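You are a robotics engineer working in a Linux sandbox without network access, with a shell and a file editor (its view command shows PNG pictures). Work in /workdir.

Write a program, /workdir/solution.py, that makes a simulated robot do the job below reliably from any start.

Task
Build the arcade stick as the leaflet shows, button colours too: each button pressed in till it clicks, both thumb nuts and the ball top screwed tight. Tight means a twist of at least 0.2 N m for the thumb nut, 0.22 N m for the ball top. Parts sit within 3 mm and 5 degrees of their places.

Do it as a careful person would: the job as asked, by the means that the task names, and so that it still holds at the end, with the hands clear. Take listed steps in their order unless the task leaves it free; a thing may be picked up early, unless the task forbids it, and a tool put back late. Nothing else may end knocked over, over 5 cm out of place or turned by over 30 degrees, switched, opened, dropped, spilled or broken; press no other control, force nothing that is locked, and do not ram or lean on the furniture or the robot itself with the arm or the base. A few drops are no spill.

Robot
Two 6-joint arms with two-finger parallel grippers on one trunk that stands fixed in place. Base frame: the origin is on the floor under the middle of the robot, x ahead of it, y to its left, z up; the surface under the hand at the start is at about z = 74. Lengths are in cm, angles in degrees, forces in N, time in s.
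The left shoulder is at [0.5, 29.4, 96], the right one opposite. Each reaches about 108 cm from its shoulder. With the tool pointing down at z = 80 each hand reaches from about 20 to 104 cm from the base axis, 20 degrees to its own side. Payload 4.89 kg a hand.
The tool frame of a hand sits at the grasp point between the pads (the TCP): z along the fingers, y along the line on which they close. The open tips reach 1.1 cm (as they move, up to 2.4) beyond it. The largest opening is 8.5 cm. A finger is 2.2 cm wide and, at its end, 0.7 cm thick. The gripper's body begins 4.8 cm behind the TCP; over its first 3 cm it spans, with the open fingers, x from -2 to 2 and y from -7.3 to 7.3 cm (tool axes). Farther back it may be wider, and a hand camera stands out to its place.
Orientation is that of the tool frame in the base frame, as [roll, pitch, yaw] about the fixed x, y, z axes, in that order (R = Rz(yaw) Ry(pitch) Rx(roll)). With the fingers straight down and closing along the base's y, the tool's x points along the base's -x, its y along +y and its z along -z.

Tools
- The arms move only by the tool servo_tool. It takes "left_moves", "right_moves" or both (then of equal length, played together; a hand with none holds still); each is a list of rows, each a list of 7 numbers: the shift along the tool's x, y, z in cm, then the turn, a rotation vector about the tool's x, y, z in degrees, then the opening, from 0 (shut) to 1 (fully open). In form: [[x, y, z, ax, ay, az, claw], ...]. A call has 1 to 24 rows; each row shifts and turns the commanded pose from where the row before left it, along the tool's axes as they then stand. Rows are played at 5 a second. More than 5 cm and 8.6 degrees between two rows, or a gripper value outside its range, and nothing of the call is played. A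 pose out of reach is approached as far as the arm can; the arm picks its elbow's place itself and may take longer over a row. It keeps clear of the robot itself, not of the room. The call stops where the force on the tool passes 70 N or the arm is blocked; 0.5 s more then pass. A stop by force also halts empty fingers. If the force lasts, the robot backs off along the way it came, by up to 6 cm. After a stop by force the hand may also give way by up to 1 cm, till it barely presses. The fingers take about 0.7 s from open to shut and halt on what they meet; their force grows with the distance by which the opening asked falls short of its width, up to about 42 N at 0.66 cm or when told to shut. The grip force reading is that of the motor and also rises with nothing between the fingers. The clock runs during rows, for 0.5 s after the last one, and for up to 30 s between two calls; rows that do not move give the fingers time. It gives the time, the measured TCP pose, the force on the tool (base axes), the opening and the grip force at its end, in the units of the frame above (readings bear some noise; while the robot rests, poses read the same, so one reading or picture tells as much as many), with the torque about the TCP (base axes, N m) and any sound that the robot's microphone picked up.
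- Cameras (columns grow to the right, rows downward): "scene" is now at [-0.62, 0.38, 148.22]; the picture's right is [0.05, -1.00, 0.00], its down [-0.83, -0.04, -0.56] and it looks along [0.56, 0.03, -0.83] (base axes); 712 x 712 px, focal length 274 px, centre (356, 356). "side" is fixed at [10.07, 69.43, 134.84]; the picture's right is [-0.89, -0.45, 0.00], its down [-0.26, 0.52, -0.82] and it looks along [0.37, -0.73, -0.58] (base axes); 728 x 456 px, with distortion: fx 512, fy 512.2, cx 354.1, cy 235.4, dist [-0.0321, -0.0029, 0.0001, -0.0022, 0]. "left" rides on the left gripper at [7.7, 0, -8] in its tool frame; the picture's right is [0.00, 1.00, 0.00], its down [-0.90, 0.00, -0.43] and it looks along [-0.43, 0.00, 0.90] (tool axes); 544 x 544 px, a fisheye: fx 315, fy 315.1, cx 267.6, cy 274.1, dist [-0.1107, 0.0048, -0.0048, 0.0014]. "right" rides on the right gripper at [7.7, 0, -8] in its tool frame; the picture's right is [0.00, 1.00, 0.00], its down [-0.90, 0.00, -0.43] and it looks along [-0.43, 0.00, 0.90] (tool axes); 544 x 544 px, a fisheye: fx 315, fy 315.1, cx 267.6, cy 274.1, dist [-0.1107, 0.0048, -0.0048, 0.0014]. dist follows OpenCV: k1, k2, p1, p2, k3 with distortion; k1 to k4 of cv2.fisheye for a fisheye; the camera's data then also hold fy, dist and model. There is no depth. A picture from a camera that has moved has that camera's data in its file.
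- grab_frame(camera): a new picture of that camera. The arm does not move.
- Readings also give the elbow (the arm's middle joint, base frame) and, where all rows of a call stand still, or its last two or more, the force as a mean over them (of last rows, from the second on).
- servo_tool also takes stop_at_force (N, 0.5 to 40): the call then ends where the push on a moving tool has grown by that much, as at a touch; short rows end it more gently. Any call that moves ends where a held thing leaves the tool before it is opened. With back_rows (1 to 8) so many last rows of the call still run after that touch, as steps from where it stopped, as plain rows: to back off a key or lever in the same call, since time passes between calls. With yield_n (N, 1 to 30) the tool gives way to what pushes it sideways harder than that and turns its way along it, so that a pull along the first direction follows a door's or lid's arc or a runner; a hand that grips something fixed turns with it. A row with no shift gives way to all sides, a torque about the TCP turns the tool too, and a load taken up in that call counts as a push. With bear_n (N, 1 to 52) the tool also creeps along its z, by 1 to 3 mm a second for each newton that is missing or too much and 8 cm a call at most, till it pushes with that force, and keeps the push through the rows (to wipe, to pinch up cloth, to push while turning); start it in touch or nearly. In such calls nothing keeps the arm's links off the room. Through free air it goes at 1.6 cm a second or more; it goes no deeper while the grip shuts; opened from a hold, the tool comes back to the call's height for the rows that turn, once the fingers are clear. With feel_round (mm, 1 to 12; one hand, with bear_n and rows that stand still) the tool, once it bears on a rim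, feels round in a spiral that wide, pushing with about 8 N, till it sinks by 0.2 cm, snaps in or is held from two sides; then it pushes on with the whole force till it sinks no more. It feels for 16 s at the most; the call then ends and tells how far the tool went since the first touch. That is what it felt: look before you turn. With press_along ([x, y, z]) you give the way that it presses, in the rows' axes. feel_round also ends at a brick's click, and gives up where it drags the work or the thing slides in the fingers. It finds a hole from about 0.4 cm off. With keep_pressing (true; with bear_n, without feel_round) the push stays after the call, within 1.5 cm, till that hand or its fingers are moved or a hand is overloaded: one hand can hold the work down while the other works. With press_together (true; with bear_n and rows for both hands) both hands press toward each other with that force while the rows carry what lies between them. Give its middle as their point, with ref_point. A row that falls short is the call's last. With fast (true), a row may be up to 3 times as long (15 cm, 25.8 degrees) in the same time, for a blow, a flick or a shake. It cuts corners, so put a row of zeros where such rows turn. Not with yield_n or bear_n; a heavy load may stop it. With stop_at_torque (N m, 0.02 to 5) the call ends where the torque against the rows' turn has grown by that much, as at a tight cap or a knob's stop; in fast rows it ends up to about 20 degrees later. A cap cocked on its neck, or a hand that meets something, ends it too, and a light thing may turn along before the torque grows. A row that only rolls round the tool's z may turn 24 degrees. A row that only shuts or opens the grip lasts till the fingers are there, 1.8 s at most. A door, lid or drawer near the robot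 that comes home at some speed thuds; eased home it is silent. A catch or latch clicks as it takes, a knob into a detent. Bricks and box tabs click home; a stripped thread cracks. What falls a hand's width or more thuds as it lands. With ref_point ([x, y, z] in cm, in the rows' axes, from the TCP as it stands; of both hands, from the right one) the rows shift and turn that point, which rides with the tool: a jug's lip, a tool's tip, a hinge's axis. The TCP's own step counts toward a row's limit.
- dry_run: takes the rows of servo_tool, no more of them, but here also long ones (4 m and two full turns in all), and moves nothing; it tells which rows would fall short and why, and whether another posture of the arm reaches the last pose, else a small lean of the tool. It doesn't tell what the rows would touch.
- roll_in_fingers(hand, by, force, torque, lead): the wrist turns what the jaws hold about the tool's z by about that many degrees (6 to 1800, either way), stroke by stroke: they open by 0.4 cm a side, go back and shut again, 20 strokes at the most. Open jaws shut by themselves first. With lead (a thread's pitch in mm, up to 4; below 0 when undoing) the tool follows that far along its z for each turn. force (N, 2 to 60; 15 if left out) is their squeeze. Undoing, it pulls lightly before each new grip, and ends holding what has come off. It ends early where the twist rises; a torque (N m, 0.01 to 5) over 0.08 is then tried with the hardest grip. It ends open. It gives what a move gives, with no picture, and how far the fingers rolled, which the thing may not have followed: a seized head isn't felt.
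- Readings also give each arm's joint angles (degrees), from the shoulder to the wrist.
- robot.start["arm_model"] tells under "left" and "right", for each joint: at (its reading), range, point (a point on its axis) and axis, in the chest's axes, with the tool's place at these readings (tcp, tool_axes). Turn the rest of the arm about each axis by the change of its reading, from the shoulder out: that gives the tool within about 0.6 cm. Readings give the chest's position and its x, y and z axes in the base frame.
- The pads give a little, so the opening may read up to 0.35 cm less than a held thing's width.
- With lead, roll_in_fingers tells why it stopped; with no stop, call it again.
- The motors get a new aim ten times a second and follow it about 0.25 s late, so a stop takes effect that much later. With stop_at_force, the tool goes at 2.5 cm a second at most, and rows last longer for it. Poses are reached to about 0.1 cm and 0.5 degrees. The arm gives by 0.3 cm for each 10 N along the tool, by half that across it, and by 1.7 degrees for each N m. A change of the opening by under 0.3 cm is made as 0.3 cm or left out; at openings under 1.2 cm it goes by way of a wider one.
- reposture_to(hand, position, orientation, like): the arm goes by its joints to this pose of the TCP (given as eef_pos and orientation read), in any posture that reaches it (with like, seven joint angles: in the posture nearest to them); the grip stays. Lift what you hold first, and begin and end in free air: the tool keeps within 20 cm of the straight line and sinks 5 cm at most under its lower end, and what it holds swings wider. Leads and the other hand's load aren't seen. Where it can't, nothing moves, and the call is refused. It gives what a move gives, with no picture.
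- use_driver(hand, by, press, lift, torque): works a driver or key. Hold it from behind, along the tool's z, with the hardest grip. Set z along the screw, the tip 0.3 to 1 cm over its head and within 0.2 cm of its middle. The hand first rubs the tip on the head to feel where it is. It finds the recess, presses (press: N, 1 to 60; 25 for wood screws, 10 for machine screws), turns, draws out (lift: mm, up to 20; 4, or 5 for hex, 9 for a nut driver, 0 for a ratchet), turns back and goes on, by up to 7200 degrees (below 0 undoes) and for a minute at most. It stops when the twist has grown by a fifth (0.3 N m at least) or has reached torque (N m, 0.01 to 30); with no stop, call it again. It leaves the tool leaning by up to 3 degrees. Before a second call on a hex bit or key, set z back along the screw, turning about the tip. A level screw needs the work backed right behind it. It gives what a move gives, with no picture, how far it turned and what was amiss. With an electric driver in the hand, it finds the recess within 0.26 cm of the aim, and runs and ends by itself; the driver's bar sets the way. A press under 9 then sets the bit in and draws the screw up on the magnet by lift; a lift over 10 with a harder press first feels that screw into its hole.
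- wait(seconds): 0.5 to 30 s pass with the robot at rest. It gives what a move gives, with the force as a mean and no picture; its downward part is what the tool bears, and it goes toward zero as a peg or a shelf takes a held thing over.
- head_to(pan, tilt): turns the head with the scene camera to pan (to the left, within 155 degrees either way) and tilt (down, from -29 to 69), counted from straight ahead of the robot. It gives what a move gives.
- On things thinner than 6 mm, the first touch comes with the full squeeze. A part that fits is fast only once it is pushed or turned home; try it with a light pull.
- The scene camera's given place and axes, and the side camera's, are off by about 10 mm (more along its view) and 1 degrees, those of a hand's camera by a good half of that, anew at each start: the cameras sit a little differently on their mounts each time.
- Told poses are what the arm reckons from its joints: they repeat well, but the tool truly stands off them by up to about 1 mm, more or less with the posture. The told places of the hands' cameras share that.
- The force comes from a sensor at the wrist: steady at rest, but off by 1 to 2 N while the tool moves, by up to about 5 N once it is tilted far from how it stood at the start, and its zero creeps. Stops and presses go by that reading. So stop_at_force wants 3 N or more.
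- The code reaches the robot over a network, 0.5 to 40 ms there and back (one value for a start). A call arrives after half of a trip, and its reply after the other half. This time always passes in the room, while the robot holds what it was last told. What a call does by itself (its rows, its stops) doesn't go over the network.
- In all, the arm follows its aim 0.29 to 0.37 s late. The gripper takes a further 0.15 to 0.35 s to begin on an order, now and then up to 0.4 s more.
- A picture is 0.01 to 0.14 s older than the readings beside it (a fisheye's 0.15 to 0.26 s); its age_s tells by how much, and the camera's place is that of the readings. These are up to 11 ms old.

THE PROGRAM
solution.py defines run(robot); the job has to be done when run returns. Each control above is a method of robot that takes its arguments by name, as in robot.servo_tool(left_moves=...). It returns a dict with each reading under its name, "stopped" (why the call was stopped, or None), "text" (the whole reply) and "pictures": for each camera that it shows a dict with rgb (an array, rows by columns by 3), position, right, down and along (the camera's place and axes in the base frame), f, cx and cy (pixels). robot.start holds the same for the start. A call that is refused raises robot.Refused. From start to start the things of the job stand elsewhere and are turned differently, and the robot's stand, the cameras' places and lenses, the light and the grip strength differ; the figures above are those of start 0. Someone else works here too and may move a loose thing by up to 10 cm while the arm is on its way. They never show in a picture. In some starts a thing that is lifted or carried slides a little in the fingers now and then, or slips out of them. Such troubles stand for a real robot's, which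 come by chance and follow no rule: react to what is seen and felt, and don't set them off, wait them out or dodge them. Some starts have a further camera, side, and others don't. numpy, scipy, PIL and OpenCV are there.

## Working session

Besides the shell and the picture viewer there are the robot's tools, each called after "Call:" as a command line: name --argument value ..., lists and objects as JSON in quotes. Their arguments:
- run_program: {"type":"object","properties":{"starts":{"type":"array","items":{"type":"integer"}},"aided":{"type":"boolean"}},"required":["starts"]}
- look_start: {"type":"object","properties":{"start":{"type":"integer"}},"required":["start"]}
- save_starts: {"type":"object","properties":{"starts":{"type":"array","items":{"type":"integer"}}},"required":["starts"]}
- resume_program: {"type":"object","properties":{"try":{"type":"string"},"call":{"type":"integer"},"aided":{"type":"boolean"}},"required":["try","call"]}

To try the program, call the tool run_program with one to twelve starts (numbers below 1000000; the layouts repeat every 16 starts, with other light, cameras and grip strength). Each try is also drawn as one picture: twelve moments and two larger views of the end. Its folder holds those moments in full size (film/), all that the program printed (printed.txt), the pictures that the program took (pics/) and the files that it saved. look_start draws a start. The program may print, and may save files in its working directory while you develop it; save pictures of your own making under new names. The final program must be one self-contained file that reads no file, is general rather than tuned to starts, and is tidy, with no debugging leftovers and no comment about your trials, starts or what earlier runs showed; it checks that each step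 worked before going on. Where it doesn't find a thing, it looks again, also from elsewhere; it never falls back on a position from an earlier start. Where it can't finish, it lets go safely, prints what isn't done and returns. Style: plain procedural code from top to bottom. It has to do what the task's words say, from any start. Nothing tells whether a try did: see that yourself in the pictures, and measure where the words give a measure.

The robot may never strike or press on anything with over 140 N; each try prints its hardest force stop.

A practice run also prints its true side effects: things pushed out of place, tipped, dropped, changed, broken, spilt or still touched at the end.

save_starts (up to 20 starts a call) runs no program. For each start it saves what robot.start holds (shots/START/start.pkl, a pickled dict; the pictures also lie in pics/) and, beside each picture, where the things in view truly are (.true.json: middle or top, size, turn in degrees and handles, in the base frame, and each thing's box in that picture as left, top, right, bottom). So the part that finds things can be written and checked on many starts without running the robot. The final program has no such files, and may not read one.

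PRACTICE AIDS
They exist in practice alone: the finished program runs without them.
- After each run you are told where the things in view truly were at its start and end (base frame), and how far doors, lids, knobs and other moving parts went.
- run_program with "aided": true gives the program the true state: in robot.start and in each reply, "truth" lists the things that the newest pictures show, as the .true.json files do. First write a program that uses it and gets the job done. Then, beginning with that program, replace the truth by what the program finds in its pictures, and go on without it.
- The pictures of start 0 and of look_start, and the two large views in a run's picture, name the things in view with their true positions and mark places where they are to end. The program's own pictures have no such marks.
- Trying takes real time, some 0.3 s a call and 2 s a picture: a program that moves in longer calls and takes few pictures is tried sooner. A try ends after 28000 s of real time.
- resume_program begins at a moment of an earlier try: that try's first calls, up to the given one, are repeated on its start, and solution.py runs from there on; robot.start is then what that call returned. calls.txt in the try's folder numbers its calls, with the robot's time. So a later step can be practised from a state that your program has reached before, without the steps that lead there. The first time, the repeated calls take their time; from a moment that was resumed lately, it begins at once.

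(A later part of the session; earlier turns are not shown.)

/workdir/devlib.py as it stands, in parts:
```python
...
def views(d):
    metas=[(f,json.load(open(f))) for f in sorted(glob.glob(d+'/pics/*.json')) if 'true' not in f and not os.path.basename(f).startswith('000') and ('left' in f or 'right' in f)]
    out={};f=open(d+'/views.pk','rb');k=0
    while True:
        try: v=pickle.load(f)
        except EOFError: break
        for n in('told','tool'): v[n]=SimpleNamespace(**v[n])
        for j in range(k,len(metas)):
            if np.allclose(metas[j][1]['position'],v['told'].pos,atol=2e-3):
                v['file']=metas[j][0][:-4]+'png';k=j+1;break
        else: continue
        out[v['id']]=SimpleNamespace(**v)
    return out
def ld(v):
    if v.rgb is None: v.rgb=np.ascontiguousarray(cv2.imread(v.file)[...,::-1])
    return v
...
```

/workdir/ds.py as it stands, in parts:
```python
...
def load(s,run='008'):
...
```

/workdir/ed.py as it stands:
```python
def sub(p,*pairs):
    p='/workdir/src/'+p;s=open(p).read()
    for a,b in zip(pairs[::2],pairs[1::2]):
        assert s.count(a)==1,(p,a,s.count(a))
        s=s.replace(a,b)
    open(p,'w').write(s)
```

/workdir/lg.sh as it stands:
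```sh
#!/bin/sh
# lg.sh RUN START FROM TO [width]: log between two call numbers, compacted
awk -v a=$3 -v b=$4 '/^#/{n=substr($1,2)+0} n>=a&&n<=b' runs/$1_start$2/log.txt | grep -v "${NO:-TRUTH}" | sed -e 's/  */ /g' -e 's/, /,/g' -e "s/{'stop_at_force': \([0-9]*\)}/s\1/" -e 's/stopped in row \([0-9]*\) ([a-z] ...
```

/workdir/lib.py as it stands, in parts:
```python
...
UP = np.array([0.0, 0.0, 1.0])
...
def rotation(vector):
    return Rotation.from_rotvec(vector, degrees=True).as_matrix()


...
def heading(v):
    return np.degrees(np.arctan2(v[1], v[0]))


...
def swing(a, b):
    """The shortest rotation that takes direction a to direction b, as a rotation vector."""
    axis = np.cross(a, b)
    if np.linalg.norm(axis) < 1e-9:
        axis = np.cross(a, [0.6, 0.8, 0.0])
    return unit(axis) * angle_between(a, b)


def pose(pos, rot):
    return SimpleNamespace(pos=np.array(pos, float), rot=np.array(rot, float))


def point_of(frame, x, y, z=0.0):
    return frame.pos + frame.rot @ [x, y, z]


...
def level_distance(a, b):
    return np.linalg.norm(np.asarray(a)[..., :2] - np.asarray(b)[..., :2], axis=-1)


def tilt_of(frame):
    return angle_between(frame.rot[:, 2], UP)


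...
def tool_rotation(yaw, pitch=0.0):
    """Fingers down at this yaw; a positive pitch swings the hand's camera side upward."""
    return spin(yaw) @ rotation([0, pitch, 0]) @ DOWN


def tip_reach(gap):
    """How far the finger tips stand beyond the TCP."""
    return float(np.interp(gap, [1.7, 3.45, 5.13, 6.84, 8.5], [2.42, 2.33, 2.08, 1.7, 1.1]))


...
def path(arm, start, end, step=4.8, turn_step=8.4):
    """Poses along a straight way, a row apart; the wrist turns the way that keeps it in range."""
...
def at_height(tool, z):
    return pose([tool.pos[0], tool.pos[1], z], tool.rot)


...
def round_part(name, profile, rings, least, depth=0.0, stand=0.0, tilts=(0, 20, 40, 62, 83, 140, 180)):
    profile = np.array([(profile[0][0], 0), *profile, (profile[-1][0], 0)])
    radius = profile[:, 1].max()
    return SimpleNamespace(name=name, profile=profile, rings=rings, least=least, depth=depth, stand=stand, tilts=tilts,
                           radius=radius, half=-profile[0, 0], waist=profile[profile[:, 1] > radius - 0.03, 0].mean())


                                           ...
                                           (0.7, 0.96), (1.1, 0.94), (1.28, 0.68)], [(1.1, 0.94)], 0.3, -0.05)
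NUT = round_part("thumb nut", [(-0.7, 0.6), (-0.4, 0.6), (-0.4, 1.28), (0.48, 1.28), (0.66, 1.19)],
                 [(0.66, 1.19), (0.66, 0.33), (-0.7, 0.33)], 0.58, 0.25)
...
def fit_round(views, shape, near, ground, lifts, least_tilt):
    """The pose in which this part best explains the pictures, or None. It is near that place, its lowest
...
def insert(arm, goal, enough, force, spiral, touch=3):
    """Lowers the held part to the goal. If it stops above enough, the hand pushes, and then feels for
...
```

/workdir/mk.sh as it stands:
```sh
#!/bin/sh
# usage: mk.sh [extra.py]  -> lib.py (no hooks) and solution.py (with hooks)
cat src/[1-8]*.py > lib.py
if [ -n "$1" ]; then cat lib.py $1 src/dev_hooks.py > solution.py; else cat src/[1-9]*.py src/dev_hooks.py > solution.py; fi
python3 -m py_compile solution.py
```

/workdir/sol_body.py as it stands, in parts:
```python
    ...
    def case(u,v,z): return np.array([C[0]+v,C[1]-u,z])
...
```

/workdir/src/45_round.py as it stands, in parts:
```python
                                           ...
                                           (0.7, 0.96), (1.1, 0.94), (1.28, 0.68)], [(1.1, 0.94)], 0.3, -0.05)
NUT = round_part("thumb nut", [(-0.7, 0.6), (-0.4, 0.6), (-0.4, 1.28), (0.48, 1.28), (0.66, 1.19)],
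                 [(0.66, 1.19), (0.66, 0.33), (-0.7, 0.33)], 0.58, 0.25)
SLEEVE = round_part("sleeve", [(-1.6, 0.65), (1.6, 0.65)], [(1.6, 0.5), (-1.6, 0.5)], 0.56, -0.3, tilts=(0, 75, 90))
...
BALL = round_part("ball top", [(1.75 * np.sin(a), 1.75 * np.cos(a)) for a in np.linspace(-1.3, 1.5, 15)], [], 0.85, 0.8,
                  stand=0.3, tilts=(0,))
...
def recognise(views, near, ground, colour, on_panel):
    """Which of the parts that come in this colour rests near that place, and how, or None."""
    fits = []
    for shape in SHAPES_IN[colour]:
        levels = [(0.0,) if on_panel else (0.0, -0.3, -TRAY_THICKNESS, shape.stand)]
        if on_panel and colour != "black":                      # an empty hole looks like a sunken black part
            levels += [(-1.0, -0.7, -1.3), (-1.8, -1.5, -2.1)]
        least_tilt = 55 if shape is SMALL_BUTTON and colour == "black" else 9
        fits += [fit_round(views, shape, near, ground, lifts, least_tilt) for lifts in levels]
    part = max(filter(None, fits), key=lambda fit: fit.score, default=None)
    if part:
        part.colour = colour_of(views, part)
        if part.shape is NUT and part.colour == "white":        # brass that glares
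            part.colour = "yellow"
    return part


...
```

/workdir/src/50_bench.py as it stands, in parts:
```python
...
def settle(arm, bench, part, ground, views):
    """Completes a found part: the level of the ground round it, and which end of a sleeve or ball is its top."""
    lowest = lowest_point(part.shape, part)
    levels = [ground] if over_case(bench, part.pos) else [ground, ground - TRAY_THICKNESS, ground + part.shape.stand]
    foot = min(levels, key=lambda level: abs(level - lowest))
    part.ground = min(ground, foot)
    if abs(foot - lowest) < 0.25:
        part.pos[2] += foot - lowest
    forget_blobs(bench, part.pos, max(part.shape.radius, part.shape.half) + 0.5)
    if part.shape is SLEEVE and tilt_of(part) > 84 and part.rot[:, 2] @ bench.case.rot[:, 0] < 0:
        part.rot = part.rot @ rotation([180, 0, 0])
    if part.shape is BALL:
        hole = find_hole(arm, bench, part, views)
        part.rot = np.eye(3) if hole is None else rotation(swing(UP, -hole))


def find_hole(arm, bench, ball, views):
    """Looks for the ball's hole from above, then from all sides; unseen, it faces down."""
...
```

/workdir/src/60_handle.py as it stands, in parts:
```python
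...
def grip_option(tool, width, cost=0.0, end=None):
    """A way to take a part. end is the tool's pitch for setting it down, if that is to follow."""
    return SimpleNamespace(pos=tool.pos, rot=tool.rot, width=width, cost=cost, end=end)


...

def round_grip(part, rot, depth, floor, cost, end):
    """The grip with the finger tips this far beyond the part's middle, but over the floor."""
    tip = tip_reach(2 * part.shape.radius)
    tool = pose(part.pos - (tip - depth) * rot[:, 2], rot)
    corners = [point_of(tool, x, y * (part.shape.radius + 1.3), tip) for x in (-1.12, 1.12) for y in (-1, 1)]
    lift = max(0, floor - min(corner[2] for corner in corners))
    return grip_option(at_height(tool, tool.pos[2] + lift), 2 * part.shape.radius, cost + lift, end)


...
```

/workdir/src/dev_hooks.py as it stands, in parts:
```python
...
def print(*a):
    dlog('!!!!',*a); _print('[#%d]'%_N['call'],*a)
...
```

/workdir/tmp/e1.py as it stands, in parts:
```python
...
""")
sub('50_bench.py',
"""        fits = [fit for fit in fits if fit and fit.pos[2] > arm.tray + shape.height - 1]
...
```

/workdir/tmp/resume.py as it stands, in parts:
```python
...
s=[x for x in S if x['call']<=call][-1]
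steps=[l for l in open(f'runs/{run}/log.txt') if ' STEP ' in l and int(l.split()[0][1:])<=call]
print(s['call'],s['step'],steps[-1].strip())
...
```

View /workdir/tmp/a.png

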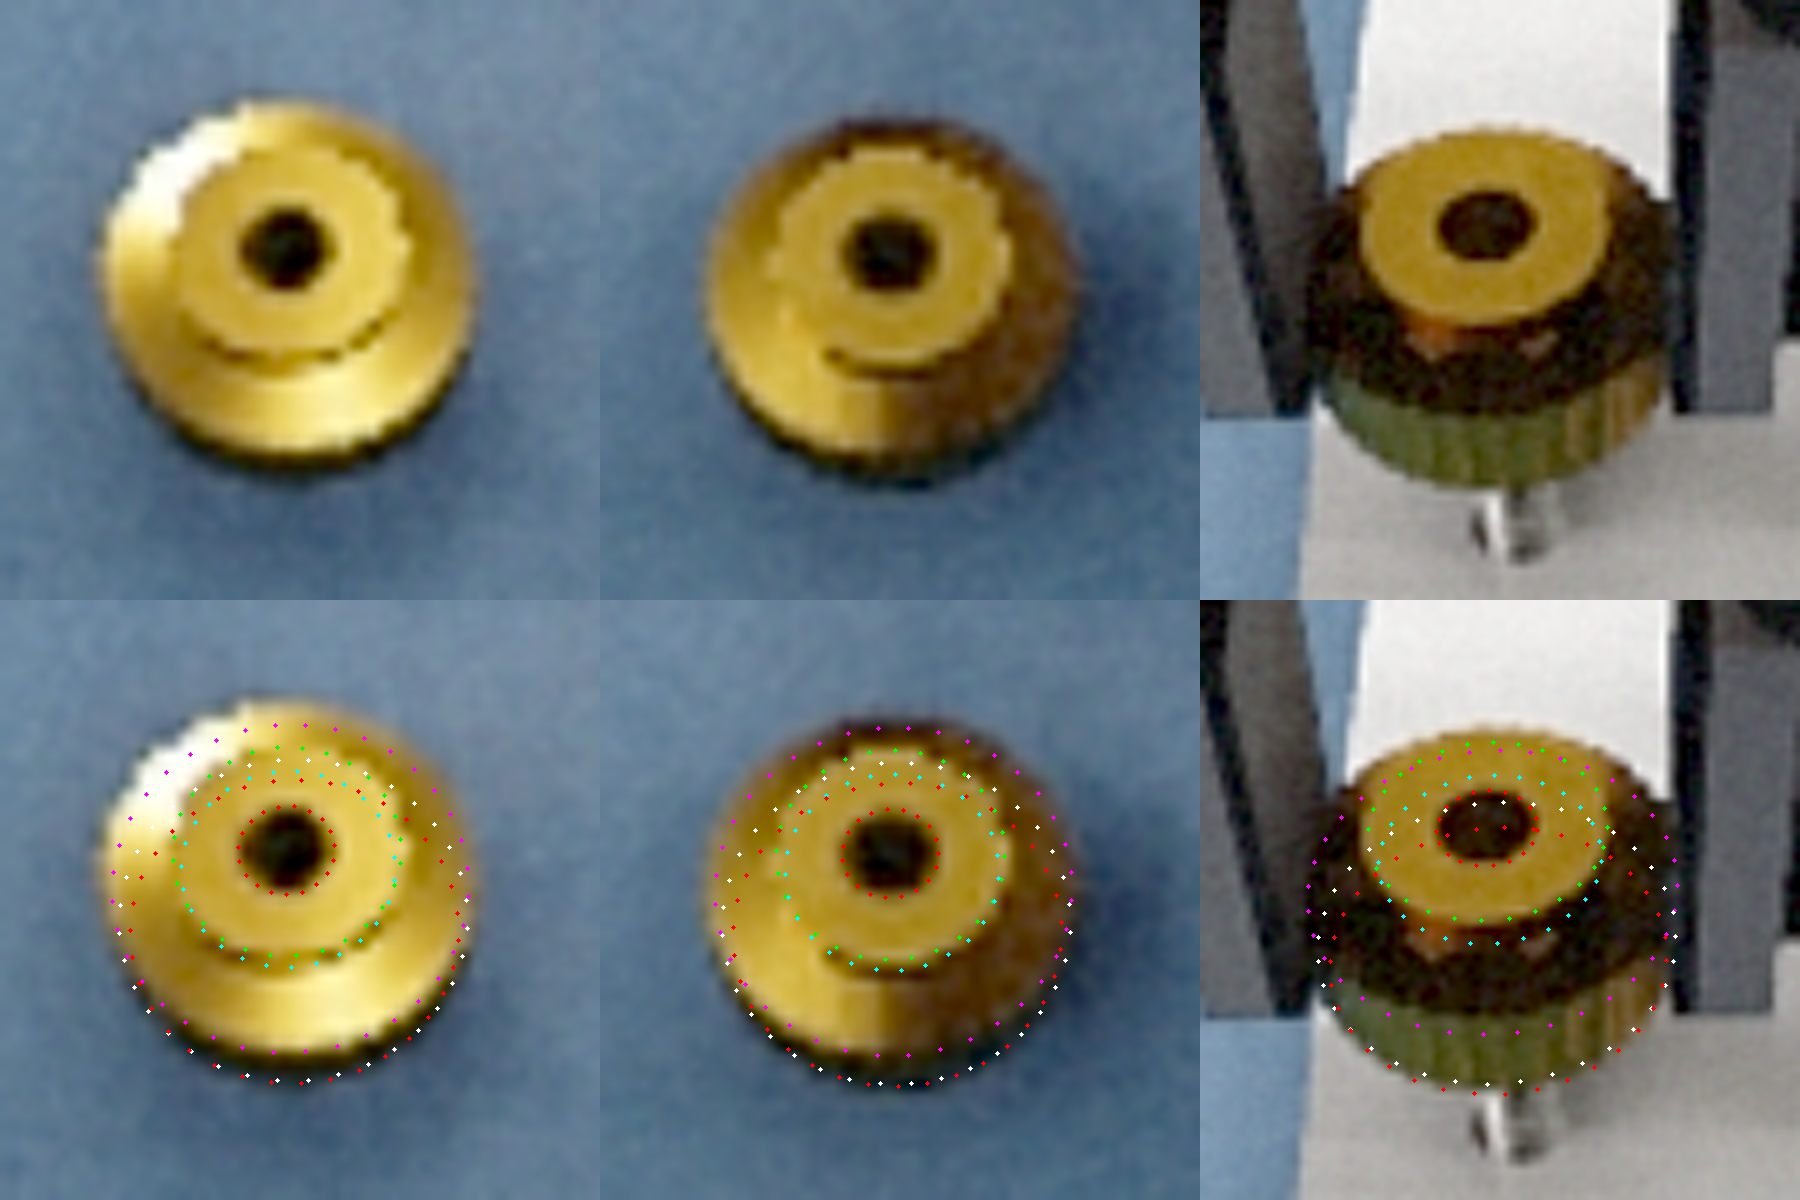

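```bash
cd /workdir; cat > tmp/n3.py <<'E'
import sys,re; sys.path.insert(0,'/workdir')
from lib import *
from devlib import *
data=[]
for d in sorted(glob.glob('runs/0*')):
    if d<'runs/015' or not os.path.exists(d+'/log.txt') or not os.path.exists(d+'/views.pk'): continue
    L=open(d+'/log.txt').read().split('\n')
    if not any('want yellow' in l for l in L): continue
    try: V=views(d)
    except Exception as e: print(d,e); continue
    last=[]
    T=[]
    for k,l in enumerate(L):
        if 'TRUTH' in l:
            for m in re.finditer(r'(thumb nut|yellow) (\[[^\]]*\]) y(-?\d+) t(\d+)',l): T.append((k,m.group(1),np.array(eval(m.group(2))),int(m.group(4))))
    for k,l in enumerate(L):
        m=re.search(r'pic (\d+) look_closely',l)
        if m: last=(last+[int(m.group(1))])[-2:]
        m=re.search(r'want yellow near \[ *(\S+) +([^ \]]+) *\]: (.*)',l)
        if not m or not all(i in V for i in last): continue
        near=np.array([float(m.group(1)),float(m.group(2)),76])
        c=[t for t in T if t[0]<k and level_distance(t[2],near)<1.5 and t[2][2]<77]
        if not c: continue
        t=c[-1]
        if 'None' in m.group(3) and t[3]<5: continue
        vs=[]
        for i in last:
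            v=SimpleNamespace(**vars(V[i])); v.truth=None; vs.append(v)
        data.append((d[5:].replace('start',''),last,vs,near,t[1],t[2],t[3],V[last[0]].tray,m.group(3)))
print(len(data), sum(x[4]=='thumb nut' for x in data), sum(x[4]=='thumb nut' and x[6]>5 for x in data))
pickle.dump(data,open('tmp/nuts.pk','wb'))
E
./py tmp/n3.py
cat > tmp/n4.py <<'E'
import sys,re; sys.path.insert(0,'/workdir')
import lib
from lib import *
from devlib import *
data=pickle.load(open('tmp/nuts.pk','rb'))
N={'old':NUT,
 'a':round_part("thumb nut", [(-0.7, 0.8), (-0.3, 0.8), (-0.3, 1.28), (0.48, 1.28), (0.66, 1.19)],[(0.66, 1.19), (0.66, 0.33), (-0.7, 0.33),(-0.7,0.8)], 0.58, 0.25),
 'b':round_part("thumb nut", [(-0.7, 0.8), (-0.3, 0.8), (-0.3, 1.28), (0.48, 1.28), (0.66, 1.19)],[(0.66, 1.19), (0.66, 0.33), (-0.7, 0.33),(-0.7,0.8),(-0.3,1.28)], 0.58, 0.25)}
sel=[x for x in data if x[4]=='thumb nut' and x[6]>5]+[x for x in data if x[4]=='thumb nut' and x[6]<=5][::8]
for n,ids,vs,near,name,pos,tilt,tray,res in sel:
    for v in vs: ld(v)
    s='%s %s t%d |'%(n,ids[0],tilt)
    for k,sh in N.items():
        f=fit_round(vs,sh,near,tray,(0.0,-0.3,-0.6,0.0),9)
        s+=' %s: '%k+('None' if f is None else 't%3.0f s%.2f n%3d e%.2f dz%5.2f'%(tilt_of(f),f.support,f.count,level_distance(f.pos,pos),f.pos[2]-pos[2]))+' |'
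    print(s,flush=True)
    for v in vs: v.rgb=None
E
./py tmp/n4.py
```

```text
396 207 43
015_66 40 t37 | old: t 38 s0.74 n130 e0.07 dz 0.00 | a: t 38 s0.71 n126 e0.06 dz 0.01 | b: t 38 s0.71 n129 e0.06 dz 0.02 |
015_68 42 t36 | old: t 36 s0.76 n136 e0.06 dz-0.06 | a: t 36 s0.77 n135 e0.05 dz-0.06 | b: t 36 s0.77 n138 e0.05 dz-0.06 |
015_74 41 t24 | old: t 16 s0.69 n127 e0.14 dz-0.01 | a: t 15 s0.67 n124 e0.14 dz-0.01 | b: t 13 s0.69 n129 e0.16 dz-0.00 |
015_78 43 t40 | old: t 40 s0.79 n139 e0.02 dz 0.08 | a: t 41 s0.78 n135 e0.02 dz 0.06 | b: t 40 s0.78 n139 e0.02 dz 0.09 |
016_82 46 t37 | old: t 37 s0.77 n135 e0.09 dz-0.04 | a: t 37 s0.74 n130 e0.07 dz-0.05 | b: t 37 s0.74 n134 e0.07 dz-0.04 |
016_85 39 t7 | old: t  0 s0.82 n152 e0.07 dz-0.13 | a: t  0 s0.82 n152 e0.07 dz-0.13 | b: t  0 s0.80 n152 e0.07 dz-0.14 |
016_86 44 t40 | old: t 37 s0.76 n134 e0.02 dz 0.12 | a: t 33 s0.74 n131 e0.05 dz 0.06 | b: t 33 s0.75 n136 e0.05 dz 0.07 |
016_92 40 t40 | old: t 40 s0.88 n156 e0.07 dz-0.00 | a: t 40 s0.88 n155 e0.06 dz 0.02 | b: t 40 s0.87 n158 e0.07 dz 0.03 |
016_94 49 t40 | old: t 39 s0.74 n131 e0.08 dz 0.04 | a: t 39 s0.75 n132 e0.07 dz 0.02 | b: t 40 s0.75 n133 e0.07 dz 0.04 |
018_108 51 t39 | old: t 39 s0.81 n142 e0.05 dz-0.05 | a: t 39 s0.78 n138 e0.05 dz-0.04 | b: t 39 s0.78 n142 e0.05 dz-0.04 |
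018_110 60 t40 | old: t 40 s0.88 n154 e0.04 dz 0.05 | a: t 40 s0.87 n152 e0.03 dz 0.05 | b: t 40 s0.87 n155 e0.03 dz 0.05 |
018_113 54 t90 | old: None | a: None | b: None |
018_113 63 t90 | old: None | a: None | b: None |
018_113 84 t90 | old: None | a: None | b: None |
018_113 108 t90 | old: None | a: None | b: None |
018_113 135 t90 | old: None | a: None | b: None |
018_113 156 t90 | old: None | a: None | b: None |
018_113 180 t90 | old: None | a: None | b: None |
018_113 207 t90 | old: None | a: None | b: None |
018_113 228 t90 | old: None | a: None | b: None |
018_113 252 t90 | old: None | a: None | b: None |
018_113 281 t90 | old: None | a: None | b: None |
018_113 302 t90 | old: None | a: None | b: None |
018_116 48 t36 | old: t 34 s0.77 n137 e0.12 dz 0.05 | a: t 35 s0.72 n127 e0.13 dz 0.05 | b: t 34 s0.72 n129 e0.13 dz 0.06 |
018_117 43 t7 | old: t  0 s0.81 n150 e0.05 dz-0.07 | a: t  0 s0.81 n150 e0.05 dz-0.09 | b: t  0 s0.79 n150 e0.05 dz-0.10 |
026_122 45 t24 | old: t 20 s0.68 n125 e0.15 dz 0.01 | a: t 19 s0.66 n120 e0.15 dz 0.00 | b: t 23 s0.68 n129 e0.13 dz 0.07 |
026_124 44 t40 | old: t 39 s0.89 n158 e0.09 dz-0.02 | a: t 40 s0.87 n154 e0.09 dz-0.00 | b: t 40 s0.87 n157 e0.09 dz 0.00 |
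026_126 50 t40 | old: t 40 s0.85 n148 e0.09 dz 0.03 | a: t 40 s0.84 n147 e0.09 dz 0.04 | b: t 39 s0.83 n149 e0.09 dz 0.02 |
027_122 45 t24 | old: t 18 s0.69 n127 e0.17 dz-0.00 | a: t 22 s0.67 n119 e0.12 dz 0.05 | b: t 22 s0.69 n131 e0.11 dz 0.08 |
027_122 47 t24 | old: t 18 s0.67 n124 e0.05 dz 0.00 | a: t 21 s0.66 n121 e0.05 dz 0.01 | b: t 22 s0.66 n126 e0.06 dz 0.01 |
027_132 43 t36 | old: t 36 s0.80 n143 e0.08 dz 0.01 | a: t 36 s0.80 n143 e0.07 dz 0.02 | b: t 37 s0.80 n146 e0.07 dz 0.02 |
027_138 47 t25 | old: t 17 s0.70 n128 e0.11 dz 0.08 | a: t 18 s0.70 n129 e0.10 dz 0.09 | b: t 16 s0.69 n131 e0.11 dz 0.08 |
028_130 45 t37 | old: t 36 s0.60 n105 e0.11 dz 0.05 | a: t 30 s0.60 n106 e0.12 dz 0.10 | b: t 36 s0.59 n107 e0.11 dz 0.06 |
028_133 40 t7 | old: t  0 s0.82 n152 e0.12 dz 0.02 | a: t  0 s0.82 n152 e0.12 dz 0.02 | b: t  0 s0.79 n151 e0.12 dz 0.02 |
028_140 41 t40 | old: t 39 s0.89 n156 e0.05 dz 0.08 | a: t 40 s0.87 n153 e0.04 dz 0.09 | b: t 40 s0.88 n159 e0.04 dz 0.09 |
028_142 45 t40 | old: t 38 s0.83 n146 e0.12 dz 0.07 | a: t 38 s0.82 n144 e0.10 dz 0.03 | b: t 38 s0.82 n147 e0.10 dz 0.04 |
028_146 47 t37 | old: t 36 s0.68 n121 e0.06 dz 0.09 | a: t 37 s0.65 n115 e0.05 dz 0.08 | b: t 37 s0.65 n117 e0.05 dz 0.09 |
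028_148 43 t36 | old: t 35 s0.69 n123 e0.08 dz 0.03 | a: t 36 s0.69 n122 e0.06 dz 0.03 | b: t 35 s0.69 n124 e0.08 dz 0.04 |
029_149 39 t7 | old: t  0 s0.81 n151 e0.06 dz-0.11 | a: t  0 s0.81 n151 e0.06 dz-0.11 | b: t  0 s0.79 n151 e0.06 dz-0.11 |
029_154 48 t25 | old: t 18 s0.70 n128 e0.15 dz-0.04 | a: t 17 s0.66 n122 e0.16 dz-0.03 | b: t 18 s0.68 n129 e0.16 dz-0.03 |
029_156 43 t40 | old: t 37 s0.72 n128 e0.11 dz 0.12 | a: t 38 s0.66 n116 e0.09 dz 0.12 | b: t 38 s0.66 n120 e0.09 dz 0.12 |
029_158 46 t180 | old: t  0 s0.66 n122 e0.09 dz-0.13 | a: t179 s0.80 n140 e0.08 dz-0.01 | b: t179 s0.81 n170 e0.08 dz-0.01 |
029_162 45 t37 | old: t 37 s0.78 n138 e0.08 dz 0.03 | a: t 37 s0.78 n138 e0.07 dz 0.03 | b: t 38 s0.77 n140 e0.07 dz 0.03 |
015_64 38 t0 | old: t  0 s0.80 n148 e0.03 dz-0.08 | a: t  0 s0.76 n142 e0.03 dz-0.09 | b: t  0 s0.76 n144 e0.03 dz-0.09 |
015_72 39 t0 | old: t  0 s0.76 n141 e0.06 dz 0.03 | a: t  0 s0.73 n135 e0.06 dz 0.03 | b: t  0 s0.72 n137 e0.06 dz 0.03 |
015_77 41 t0 | old: t  0 s0.81 n149 e0.07 dz 0.01 | a: t  0 s0.84 n153 e0.07 dz 0.00 | b: t  0 s0.82 n153 e0.07 dz 0.00 |
016_81 42 t0 | old: t  0 s0.85 n158 e0.09 dz-0.02 | a: t  0 s0.83 n155 e0.09 dz-0.02 | b: t  0 s0.82 n155 e0.09 dz-0.02 |
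016_86 46 t0 | old: t  0 s0.87 n161 e0.07 dz 0.08 | a: t  0 s0.85 n159 e0.07 dz 0.08 | b: t  0 s0.83 n159 e0.07 dz 0.08 |
016_91 40 t0 | old: t  0 s0.85 n159 e0.10 dz-0.01 | a: t  0 s0.84 n156 e0.10 dz-0.02 | b: t  0 s0.82 n156 e0.11 dz-0.02 |
018_108 45 t0 | old: t  0 s0.87 n159 e0.03 dz-0.19 | a: t  0 s0.86 n157 e0.04 dz-0.19 | b: t  0 s0.84 n156 e0.04 dz-0.20 |
018_110 62 t0 | old: t  0 s0.88 n158 e0.05 dz-0.03 | a: t  0 s0.88 n157 e0.05 dz-0.04 | b: t  0 s0.85 n156 e0.05 dz-0.04 |
018_113 41 t0 | old: t  0 s0.81 n150 e0.06 dz-0.06 | a: t  0 s0.79 n147 e0.06 dz-0.06 | b: t  0 s0.77 n147 e0.06 dz-0.06 |
018_119 49 t0 | old: t  0 s0.90 n161 e0.03 dz-0.05 | a: t  0 s0.89 n159 e0.02 dz-0.05 | b: t  0 s0.86 n158 e0.02 dz-0.05 |
026_123 37 t0 | old: t  0 s0.82 n152 e0.03 dz-0.10 | a: t  0 s0.81 n150 e0.03 dz-0.10 | b: t  0 s0.79 n150 e0.03 dz-0.10 |
026_127 45 t0 | old: t  0 s0.79 n147 e0.07 dz-0.07 | a: t  0 s0.78 n146 e0.07 dz-0.07 | b: t  0 s0.77 n147 e0.07 dz-0.07 |
027_122 49 t0 | old: t  0 s0.83 n154 e0.07 dz-0.10 | a: t  0 s0.82 n153 e0.07 dz-0.11 | b: t  0 s0.81 n154 e0.07 dz-0.11 |
027_134 37 t0 | old: t  0 s0.86 n160 e0.03 dz-0.05 | a: t  0 s0.85 n158 e0.02 dz-0.05 | b: t  0 s0.84 n159 e0.02 dz-0.06 |
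027_138 44 t0 | old: t  0 s0.87 n161 e0.01 dz-0.04 | a: t  0 s0.85 n158 e0.01 dz-0.05 | b: t  0 s0.83 n158 e0.01 dz-0.05 |
028_136 40 t0 | old: t  0 s0.78 n140 e0.05 dz 0.01 | a: t  0 s0.75 n134 e0.05 dz 0.01 | b: t  0 s0.73 n134 e0.05 dz 0.01 |
028_143 44 t0 | old: t  0 s0.74 n134 e0.06 dz-0.02 | a: t  0 s0.73 n133 e0.06 dz-0.03 | b: t  0 s0.72 n134 e0.06 dz-0.03 |
028_146 49 t0 | old: t  0 s0.83 n155 e0.11 dz-0.06 | a: t  0 s0.83 n154 e0.10 dz-0.07 | b: t  0 s0.81 n154 e0.10 dz-0.07 |
029_151 41 t0 | old: t  0 s0.80 n149 e0.04 dz-0.06 | a: t  0 s0.78 n146 e0.04 dz-0.06 | b: t  0 s0.77 n147 e0.04 dz-0.06 |
029_154 52 t0 | old: t  0 s0.84 n156 e0.11 dz-0.15 | a: t  0 s0.84 n157 e0.11 dz-0.15 | b: t  0 s0.83 n157 e0.11 dz-0.15 |
029_159 44 t0 | old: t  0 s0.80 n149 e0.02 dz-0.06 | a: t  0 s0.80 n148 e0.02 dz-0.06 | b: t  0 s0.78 n149 e0.02 dz-0.06 |
```

```bash
cd /workdir; python3 - <<'E'
from ed import sub
sub('45_round.py','''[(-0.7, 0.6), (-0.4, 0.6), (-0.4, 1.28), (0.48, 1.28), (0.66, 1.19)],
                 [(0.66, 1.19), (0.66, 0.33), (-0.7, 0.33)], 0.58, 0.25)''','''[(-0.7, 0.8), (-0.3, 0.8), (-0.3, 1.28), (0.48, 1.28), (0.66, 1.19)],
                 [(0.66, 1.19), (0.66, 0.33), (-0.7, 0.33), (-0.7, 0.8), (-0.3, 1.28)], 0.58, 0.25)''')
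sub('50_bench.py','''    """Completes a found part: the level of the ground round it, and which end of a sleeve or ball is its top."""''',
'''    """Completes a found part: the level of the ground round it, and which way its top points. Where that
    is a matter of choice, it points to the right, as the hand needs it at the work spot."""''',
'''        part.rot = np.eye(3) if hole is None else rotation(swing(UP, -hole))
''','''        part.rot = np.eye(3) if hole is None else rotation(swing(UP, -hole))
    if tilt_of(part) > 174:
        part.rot = bench.case.rot @ rotation([0, 179, 0])
''')
E
./mk.sh; ./py tmp/resume.py 029_start158 168 2; grep -n "^16[6-9]" runs/029_start158/calls.txt | cut -c1-120
```

```text
168 mount_nut #168 STEP mount_nut [(-10.8, -6.3)]
resume at call 168 step 6 hint [44.55578688 20.60638506 83.08458295]
166:166 233.5 s servo_tool
167:167 234.9 s servo_tool
168:168 236.2 s servo_tool
169:169 238.0 s servo_tool
```

Call:
resume_program --try "029_start158" --call 168 --aided true

```text
start 158: the program ran to its end; ended at 370 s after 76 calls; force stops 0; side effects: none; picture: runs/030_start158/film.png
truly, at the start (base frame, cm): encoder board middle [35.0, 8.5, 75.2], turned -90.0 degrees; lever unit middle [35.0, 19.5, 78.6], turned -90.0 degrees; top panel middle [46.5, 35.5, 76.6], turned 0.0 degrees; shaft sleeve middle [30.2, -14.8, 76.2], turned 129.0 degrees; dust washer middle [39.2, -21.5, 75.7], turned -90.0 degrees; thumb nut middle [39.5, 8.7, 75.3], turned -7.0 degrees; thumb nut middle [28.0, 7.8, 75.1], turned 56.0 degrees; ball top middle [29.5, -1.5, 76.3], turned 68.0 degrees; blue arcade button middle [51.6, -15.0, 76.0], turned -90.0 degrees; blue arcade button middle [30.2, -24.5, 76.0],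 turned 125.0 degrees; red arcade button middle [57.6, -6.0, 76.0], turned 2.0 degrees; red arcade button middle [57.5, -14.1, 76.0], turned 12.0 degrees; yellow arcade button middle [56.2, -29.3, 76.0], turned -26.0 degrees; yellow arcade button middle [39.4, -2.7, 76.0], turned -34.0 degrees; green arcade button middle [51.6, -21.5, 76.0], turned -90.0 degrees; green arcade button middle [38.2, -8.7, 76.0], turned 85.0 degrees
truly, at the end (base frame, cm): encoder board middle [51.0, 6.0, 76.4], turned -90.0 degrees; lever unit middle [50.5, 17.5, 79.3], turned -90.0 degrees; top panel middle [51.1, 10.1, 79.5], turned -90.0 degrees; shaft sleeve middle [30.2, -14.8, 76.2], turned 129.0 degrees; dust washer middle [39.2, -21.5, 75.7], turned -90.0 degrees; thumb nut middle [39.3, 15.7, 75.3], turned -175.0 degrees; thumb nut middle [28.0, 7.8, 75.1], turned 56.0 degrees; ball top middle [29.5, -1.5, 76.3], turned 68.0 degrees; blue arcade button middle [51.6, -15.0, 76.0], turned -90.0 degrees; blue arcade button middle [30.2, -24.5, 76.0], turned 125.0 degrees; red arcade button middle [57.6, -6.0, 76.0], turned 2.0 degrees; red arcade button middle [57.5, -14.1, 76.0], turned 12.0 degrees; yellow arcade button middle [56.2, -29.3, 76.0], turned -26.0 degrees; yellow arcade button middle [39.4, -2.7, 76.0], turned -34.0 degrees; green arcade button middle [51.6, -21.5, 76.0], turned -90.0 degrees; green arcade button middle [38.2, -8.7, 76.0], turned 85.0 degrees
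[#14] thumb nut: the fingers did not shut on the thumb nut
[#34] thumb nut: a finger met something beside the thumb nut
[#44] thumb nut: a finger met something beside the thumb nut
[#54] thumb nut: a finger met something beside the thumb nut
[#64] thumb nut: a finger met something beside the thumb nut
[#74] thumb nut: a finger met something beside the thumb nut
[#76] Not done: thumb nut, thumb nut
[#76] cpu 21 s, real 376 s
```

```bash
cd /workdir; NO=XX ./lg.sh 030 158 1 56 230 | grep -v "look_closely \["
```

```text
#1 238 R move<grip_again<screw_on [44.54,20.6,89.24] y179 Tz -0.02 g 4.0 0.1 
#2 242 R feel_down<grip_again<screw_on s5 [44.49,20.59,82.6] y179 g 4.0 0.1 
#3 244 R set_gap<grip_again<screw_on [44.49,20.73,82.64] y179 F [-0.3,3.0,0.2] Tz 0.02 g 0.56 36.5 
#4 246 R set_gap<release<grip_again [44.49,20.73,82.63] y179 g 4.0 0.1 
#5 247 R move<release<grip_again [44.53,20.59,86.66] y179 g 4.0 0.2 
#8 pic 1 look_closely<find_round<fetch_round
#10 pic 2 look_closely<find_round<fetch_round
 = recognise <find_round want yellow near [44.6 20.6]: yellow thumb nut [44.66,20.79,79.01] rv[-0.0,-177.7,2.0] sup 0.59 n55 tilt 177 4.4s
 = choose_grip <stand_up [44.67,19.82,82.45] rv[-110.4,110.4,29.6] gap 3.3 room 0.21 cost 1.8
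#12 259 R move<travel<grasp [44.68,19.85,87.41] [-179.8,30.0,-89.8] Tz -0.09 g 3.28 0.1 
#13 262 R feel_down<grasp<stand_up s5 [44.67,19.87,82.51] [-179.8,30.0,-89.8] F [-2.0,-1.0,-0.3] Tz -0.09 g 3.28 0.0 
#14 263 R set_gap<grasp<stand_up [44.66,19.87,82.5] [-179.8,30.0,-89.8] F [-2.4,-1.1,-0.2] Tz -0.06 g 0.56 37.2 
!!!! thumb nut: the fingers did not shut on the thumb nut
#15 265 R set_gap<release<recover [44.67,19.84,82.48] [-179.8,30.0,-89.8] F [-2.1,-1.2,-0.3] Tz -0.09 g 1.27 0.1 
#16 266 R move<release<recover [44.66,19.87,86.64] [-179.8,30.0,-89.8] F [-2.0,-1.0,-1.0] Tz -0.1 g 1.27 0.1 
#16 STEP mount_nut [(-10.8,-6.3)]
#17 268 R move<grip_again<screw_on [44.68,20.74,86.67] y-89 g 4.0 0.1 
#18 271 R feel_down<grip_again<screw_on s5 [44.62,20.74,82.44] y-89 g 4.0 0.1 
#19 272 R set_gap<grip_again<screw_on [44.65,20.73,82.45] y-89 g 0.56 37.0 
#20 274 R set_gap<release<grip_again [44.65,20.73,82.45] y-89 g 4.0 0.0 
#21 275 R move<release<grip_again [44.65,20.74,86.52] y-89 g 4.0 0.0 
#24 pic 3 look_closely<find_round<fetch_round
#26 pic 4 look_closely<find_round<fetch_round
 = recognise <find_round want yellow near [44.7 20.8]: None 3.4s
#29 pic 5 look_closely<find_round<fetch_round
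#31 pic 6 look_closely<find_round<fetch_round
 = recognise <find_round want yellow near [39. 15.5]: yellow thumb nut [39.23,15.7,75.28] rv[0.0,179.1,-0.6] sup 0.83 n175 tilt 179 1.8s
 = choose_grip <stand_up [39.23,14.74,77.35] rv[-110.4,110.4,29.6] gap 4.0 room -0.89 cost 0.4
#33 293 R move<travel<grasp [39.2,14.74,85.6] [179.8,29.9,-90.2] Tz -0.07 g 3.93 0.0 
#34 297 R feel_down<grasp<stand_up s5 [39.2,14.77,78.57] [179.9,29.8,-90.1] F [-2.2,-1.0,0.4] Tz -0.09 g 3.93 0.0 TOUCH17
!!!! thumb nut: a finger met something beside the thumb nut
#35 298 R set_gap<release<recover [39.18,14.77,78.6] [180.0,29.8,-90.1] F [-3.0,-0.9,0.4] Tz -0.09 g 4.6 0.1 
 TRUTH top panel [51.1,10.0,79.5] y-90 t0
#36 300 R move<release<recover [39.21,14.75,86.63] [179.9,29.8,-90.1] Tz -0.09 g 4.64 0.1 
#36 STEP mount_nut [(-10.8,-6.3)]
#39 pic 7 look_closely<find_round<fetch_round
#41 pic 8 look_closely<find_round<fetch_round
 = recognise <find_round want yellow near [39.1 15.5]: yellow thumb nut [39.23,15.71,75.29] rv[-0.0,179.1,-0.7] sup 0.83 n174 tilt 179 2.1s
 = choose_grip <stand_up [39.23,14.75,77.35] rv[-110.4,110.4,29.6] gap 4.0 room -0.90 cost 0.4
#43 310 R move<travel<grasp [39.27,14.79,85.61] [-179.9,29.9,-89.9] Tz -0.05 g 4.0 0.1 
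#44 314 R feel_down<grasp<stand_up s5 [39.25,14.84,78.57] [-179.7,29.8,-89.9] F [-2.2,-1.1,0.3] Tz -0.1 g 4.0 0.0 TOUCH17
 TRUTH top panel [51.1,10.1,79.5] y-90 t0
!!!! thumb nut: a finger met something beside the thumb nut
#45 316 R set_gap<release<recover [39.2,14.82,78.6] [-179.7,29.9,-89.9] F [-4.5,-1.0,1.5] Tz -0.14 g 4.68 0.0 
#46 317 R move<release<recover [39.24,14.83,86.63] [-179.8,29.9,-89.9] Tz -0.09 g 4.72 0.0 
#46 STEP mount_nut [(-10.8,-6.3)]
#49 pic 9 look_closely<find_round<fetch_round
#51 pic 10 look_closely<find_round<fetch_round
 = recognise <find_round want yellow near [39. 15.5]: yellow thumb nut [39.22,15.7,75.27] rv[-0.0,179.1,-1.7] sup 0.85 n180 tilt 179 1.6s
 = choose_grip <stand_up [39.22,14.74,77.35] rv[-110.4,110.4,29.6] gap 4.0 room -0.89 cost 0.4
#53 328 R move<travel<grasp [39.19,14.72,85.6] [-179.8,29.9,-89.8] Tz -0.08 g 3.93 0.1 
#54 332 R feel_down<grasp<stand_up s5 [39.22,14.76,78.53] [-179.7,29.8,-89.7] Tz -0.04 g 3.93 0.1 TOUCH17
!!!! thumb nut: a finger met something beside the thumb nut
#55 333 R set_gap<release<recover [39.19,14.76,78.58] [-179.6,29.8,-89.7] F [-3.3,-1.1,1.2] Tz -0.11 g 4.6 0.0 
#56 334 R move<release<recover [39.25,14.73,86.6] [179.8,29.8,-90.0] F [-2.0,-1.2,-1.0] Tz -0.1 g 4.64 0.1 
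#56 STEP mount_nut [(-10.8,-6.3)]
```

```bash
cd /workdir; cat tmp/inject.py; cat tmp/plan2.py; ls tmp/plan*; grep -n "def stand_up" -A32 src/60_handle.py
```

```text
# ---- dev only: drops parts on purpose, to practise the recovery
_carry=carry; _I={}
def carry(arm,bench,target):
    name=arm.held.shape.name
    caller=_sys._getframe(1).f_code.co_name
    if _I['todo'].get(name,0)>0 and caller!='put_down' and _I['rng'].random()<_I['p'].get(name,1):
        _I['todo'][name]-=1
        real=globals()['play']
        def dropping(arm,poses,**o):
            globals()['play']=real
            k=int(_I['rng'].integers(min(3,len(poses)-2),len(poses)-1))
            rows=rows_for(arm.aim,(poses+[poses[-1]]*3)[:k+3],arm.claw)
            for r in rows[k:]: r[6]=min(1,(arm.held.width+1.0)/8.5)
            for i in range(0,len(rows),24): arm.reply=arm.robot.servo_tool(**{arm.side+'_moves':rows[i:i+24]})
            arm.aim=(poses+[poses[-1]]*3)[k+2]
            print('DROP',name,k,len(poses),poses[k].pos.round(1))
            set_gap(arm,0); arm.held.width+=9
            check_grip(arm)
        globals()['play']=dropping
    return _carry(arm,bench,target)
_run2=run
def run(robot):
    _I['rng']=np.random.default_rng(int(abs(robot.start['pictures']['scene']['position'][0])*1e5)%100000)
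    _I['todo'],_I['p']=plan(_I['rng'])
    _run2(robot)
def plan(rng):
    todo={'thumb nut':1,'small button':1,'button':2,'sleeve':1,'washer':1,'ball top':1}
    todo[['lever unit','encoder board','encoder board','top panel'][int(rng.integers(4))]]=1
    return todo,{'thumb nut':.3,'small button':.2,'button':.2,'sleeve':.5,'washer':.5,'ball top':.5}
tmp/plan1.py
tmp/plan2.py
120:def stand_up(arm, bench, part):
121-    """Takes a part that is tilted, lying or hard to reach to the work spot and turns it toward upright
122-    on the way. Where the hand has no room to lean, the part is only laid there, ready for the next turn."""
123-    axis, tilt = part.rot[:, 2], tilt_of(part)
124-    floor = max(part.ground, arm.tray if tilt < 55 else 0) + 0.12
125-    options = []
126-    if tilt < 24:
127-        for yaw, pitch in product(range(0, 360, 15), (0, 18)):
128-            rot = rotation(swing(UP, axis)) @ tool_rotation(yaw, pitch)
129-            options.append(round_grip(part, rot, max(part.shape.depth, 0.2), floor, pitch / 40, pitch))
130-    else:
131-        turn = min(90, tilt if tilt < 105 else tilt - 90)
132-        shallow = max(floor, point_of(part, 0, 0, part.shape.waist)[2] - 0.35)
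133-        for side, (lowest, cost) in product((1, -1), [(floor, 0.0), (shallow, 0.8)]):
134-            yaw = heading(-side * axis)
135-            first = min(0, max(LEAN_DOWN, 50 - turn)) if side > 0 else 0
136-            if LEAN_DOWN <= first + side * turn <= LEAN_UP:
137-                depth = 0.45 if first + side * turn > 45 else 0.7
138-                options.append(round_grip(part, tool_rotation(yaw, first), depth, lowest, cost, first + side * turn))
139-            cost += 1.0 if tilt > 45 else 0.3
140-            options += [round_grip(part, tool_rotation(yaw, pitch), 0.7, lowest, cost + abs(pitch) / 40, pitch)
141-                        for pitch in (0, 18, -18)]
142-    tool, gap = choose_grip(arm, bench, options)
143-    grasp(arm, bench, part.shape, part, tool, gap, 4.3)
144-    spot, yaw = work_spot(arm, bench)
145-    if (tool_rotation(0, tool.end) @ arm.held.rot)[0, 2] > 0.3:     # lay its top toward the camera's side
146-        yaw -= 180
147-    arm.held.home = resting_pose(arm.held, tool_rotation(yaw, tool.end), spot)
148-    put_down(arm, bench)
149-
150-
151-def upright_grip(part, yaw):
152-    """A washer that is off its stand lies so low that only the corners of the finger tips hold it."""
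```

```bash
cd /workdir; python3 - <<'E'
from ed import sub
sub('60_handle.py','''def round_grip(part, rot, depth, floor, cost, end):
    """The grip with the finger tips this far beyond the part's middle, but over the floor."""
    tip = tip_reach(2 * part.shape.radius)
    tool = pose(part.pos - (tip - depth) * rot[:, 2], rot)
    corners = [point_of(tool, x, y * (part.shape.radius + 1.3), tip) for x in (-1.12, 1.12) for y in (-1, 1)]
    lift = max(0, floor - min(corner[2] for corner in corners))
    return grip_option(at_height(tool, tool.pos[2] + lift), 2 * part.shape.radius, cost + lift, end)
''','''def round_grip(part, rot, depth, floor, cost, end, by_ends=False):
    """The grip with the finger tips this far beyond the part's middle, but over the floor."""
    width = 2 * (part.shape.half if by_ends else part.shape.radius)
    tool = pose(part.pos - (tip_reach(width) - depth) * rot[:, 2], rot)
    corners = [point_of(tool, x, y * (width / 2 + 1.3), tip_reach(width)) for x in (-1.12, 1.12) for y in (-1, 1)]
    lift = max(0, floor - min(corner[2] for corner in corners))
    return grip_option(at_height(tool, tool.pos[2] + lift), width, cost + lift, end)
''','''                        for pitch in (0, 18, -18)]
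    tool, gap''','''                        for pitch in (0, 18, -18)]
        if part.shape is BALL or tilt > 165:
            options += [round_grip(part, tool_rotation(yaw), 0.7, floor, 1.2, 0) for yaw in range(0, 360, 15)]
        elif 70 < tilt < 110:
            options += [round_grip(part, tool_rotation(heading(axis) + yaw), 0.5, floor, 1.8, 0, by_ends=True)
                        for yaw in (90, -90)]
    tool, gap''')
sub('45_round.py','''        if on_panel and colour != "black":                      # an empty hole looks like a sunken black part
''','''        if on_panel and colour != "black" and shape is not NUT:     # an empty hole looks like a sunken black part
''')
E
./mk.sh; ./py tmp/resume.py 029_start158 168 2
```

```text
168 mount_nut #168 STEP mount_nut [(-10.8, -6.3)]
resume at call 168 step 6 hint [44.55578688 20.60638506 83.08458295]
```

Call:
resume_program --try "029_start158" --call 168 --aided true

```text
start 158: the program ran to its end; ended at 805 s after 139 calls; force stops 0; side effects: none; picture: runs/031_start158/film.png
truly, at the start (base frame, cm): encoder board middle [35.0, 8.5, 75.2], turned -90.0 degrees; lever unit middle [35.0, 19.5, 78.6], turned -90.0 degrees; top panel middle [46.5, 35.5, 76.6], turned 0.0 degrees; shaft sleeve middle [30.2, -14.8, 76.2], turned 129.0 degrees; dust washer middle [39.2, -21.5, 75.7], turned -90.0 degrees; thumb nut middle [39.5, 8.7, 75.3], turned -7.0 degrees; thumb nut middle [28.0, 7.8, 75.1], turned 56.0 degrees; ball top middle [29.5, -1.5, 76.3], turned 68.0 degrees; blue arcade button middle [51.6, -15.0, 76.0], turned -90.0 degrees; blue arcade button middle [30.2, -24.5, 76.0], turned 125.0 degrees; red arcade button middle [57.6, -6.0, 76.0], turned 2.0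 degrees; red arcade button middle [57.5, -14.1, 76.0], turned 12.0 degrees; yellow arcade button middle [56.2, -29.3, 76.0], turned -26.0 degrees; yellow arcade button middle [39.4, -2.7, 76.0], turned -34.0 degrees; green arcade button middle [51.6, -21.5, 76.0], turned -90.0 degrees; green arcade button middle [38.2, -8.7, 76.0], turned 85.0 degrees
truly, at the end (base frame, cm): encoder board middle [50.9, 6.0, 76.4], turned -90.0 degrees; lever unit middle [50.4, 17.5, 79.3], turned -90.0 degrees; top panel middle [50.9, 10.0, 79.5], turned -90.0 degrees; shaft sleeve middle [30.2, -14.8, 76.2], turned 129.0 degrees; dust washer middle [39.2, -21.5, 75.7], turned -90.0 degrees; thumb nut middle [44.6, 20.7, 80.4], turned -9.0 degrees; thumb nut middle [57.3, -0.8, 80.4], turned 48.0 degrees; ball top middle [29.5, -1.5, 76.3], turned 68.0 degrees; blue arcade button middle [51.6, -15.0, 76.0], turned -90.0 degrees; blue arcade button middle [30.2, -24.5, 76.0], turned 125.0 degrees; red arcade button middle [57.6, -6.0, 76.0], turned 2.0 degrees; red arcade button middle [57.5, -14.1, 76.0], turned 12.0 degrees; yellow arcade button middle [56.2, -29.3, 76.0], turned -26.0 degrees; yellow arcade button middle [39.4, -2.7, 76.0], turned -34.0 degrees; green arcade button middle [51.6, -21.5, 76.0], turned -90.0 degrees; green arcade button middle [38.2, -8.7, 76.0], turned 85.0 degrees
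[#139] The arcade stick is built.
[#139] cpu 25 s, real 864 s
```

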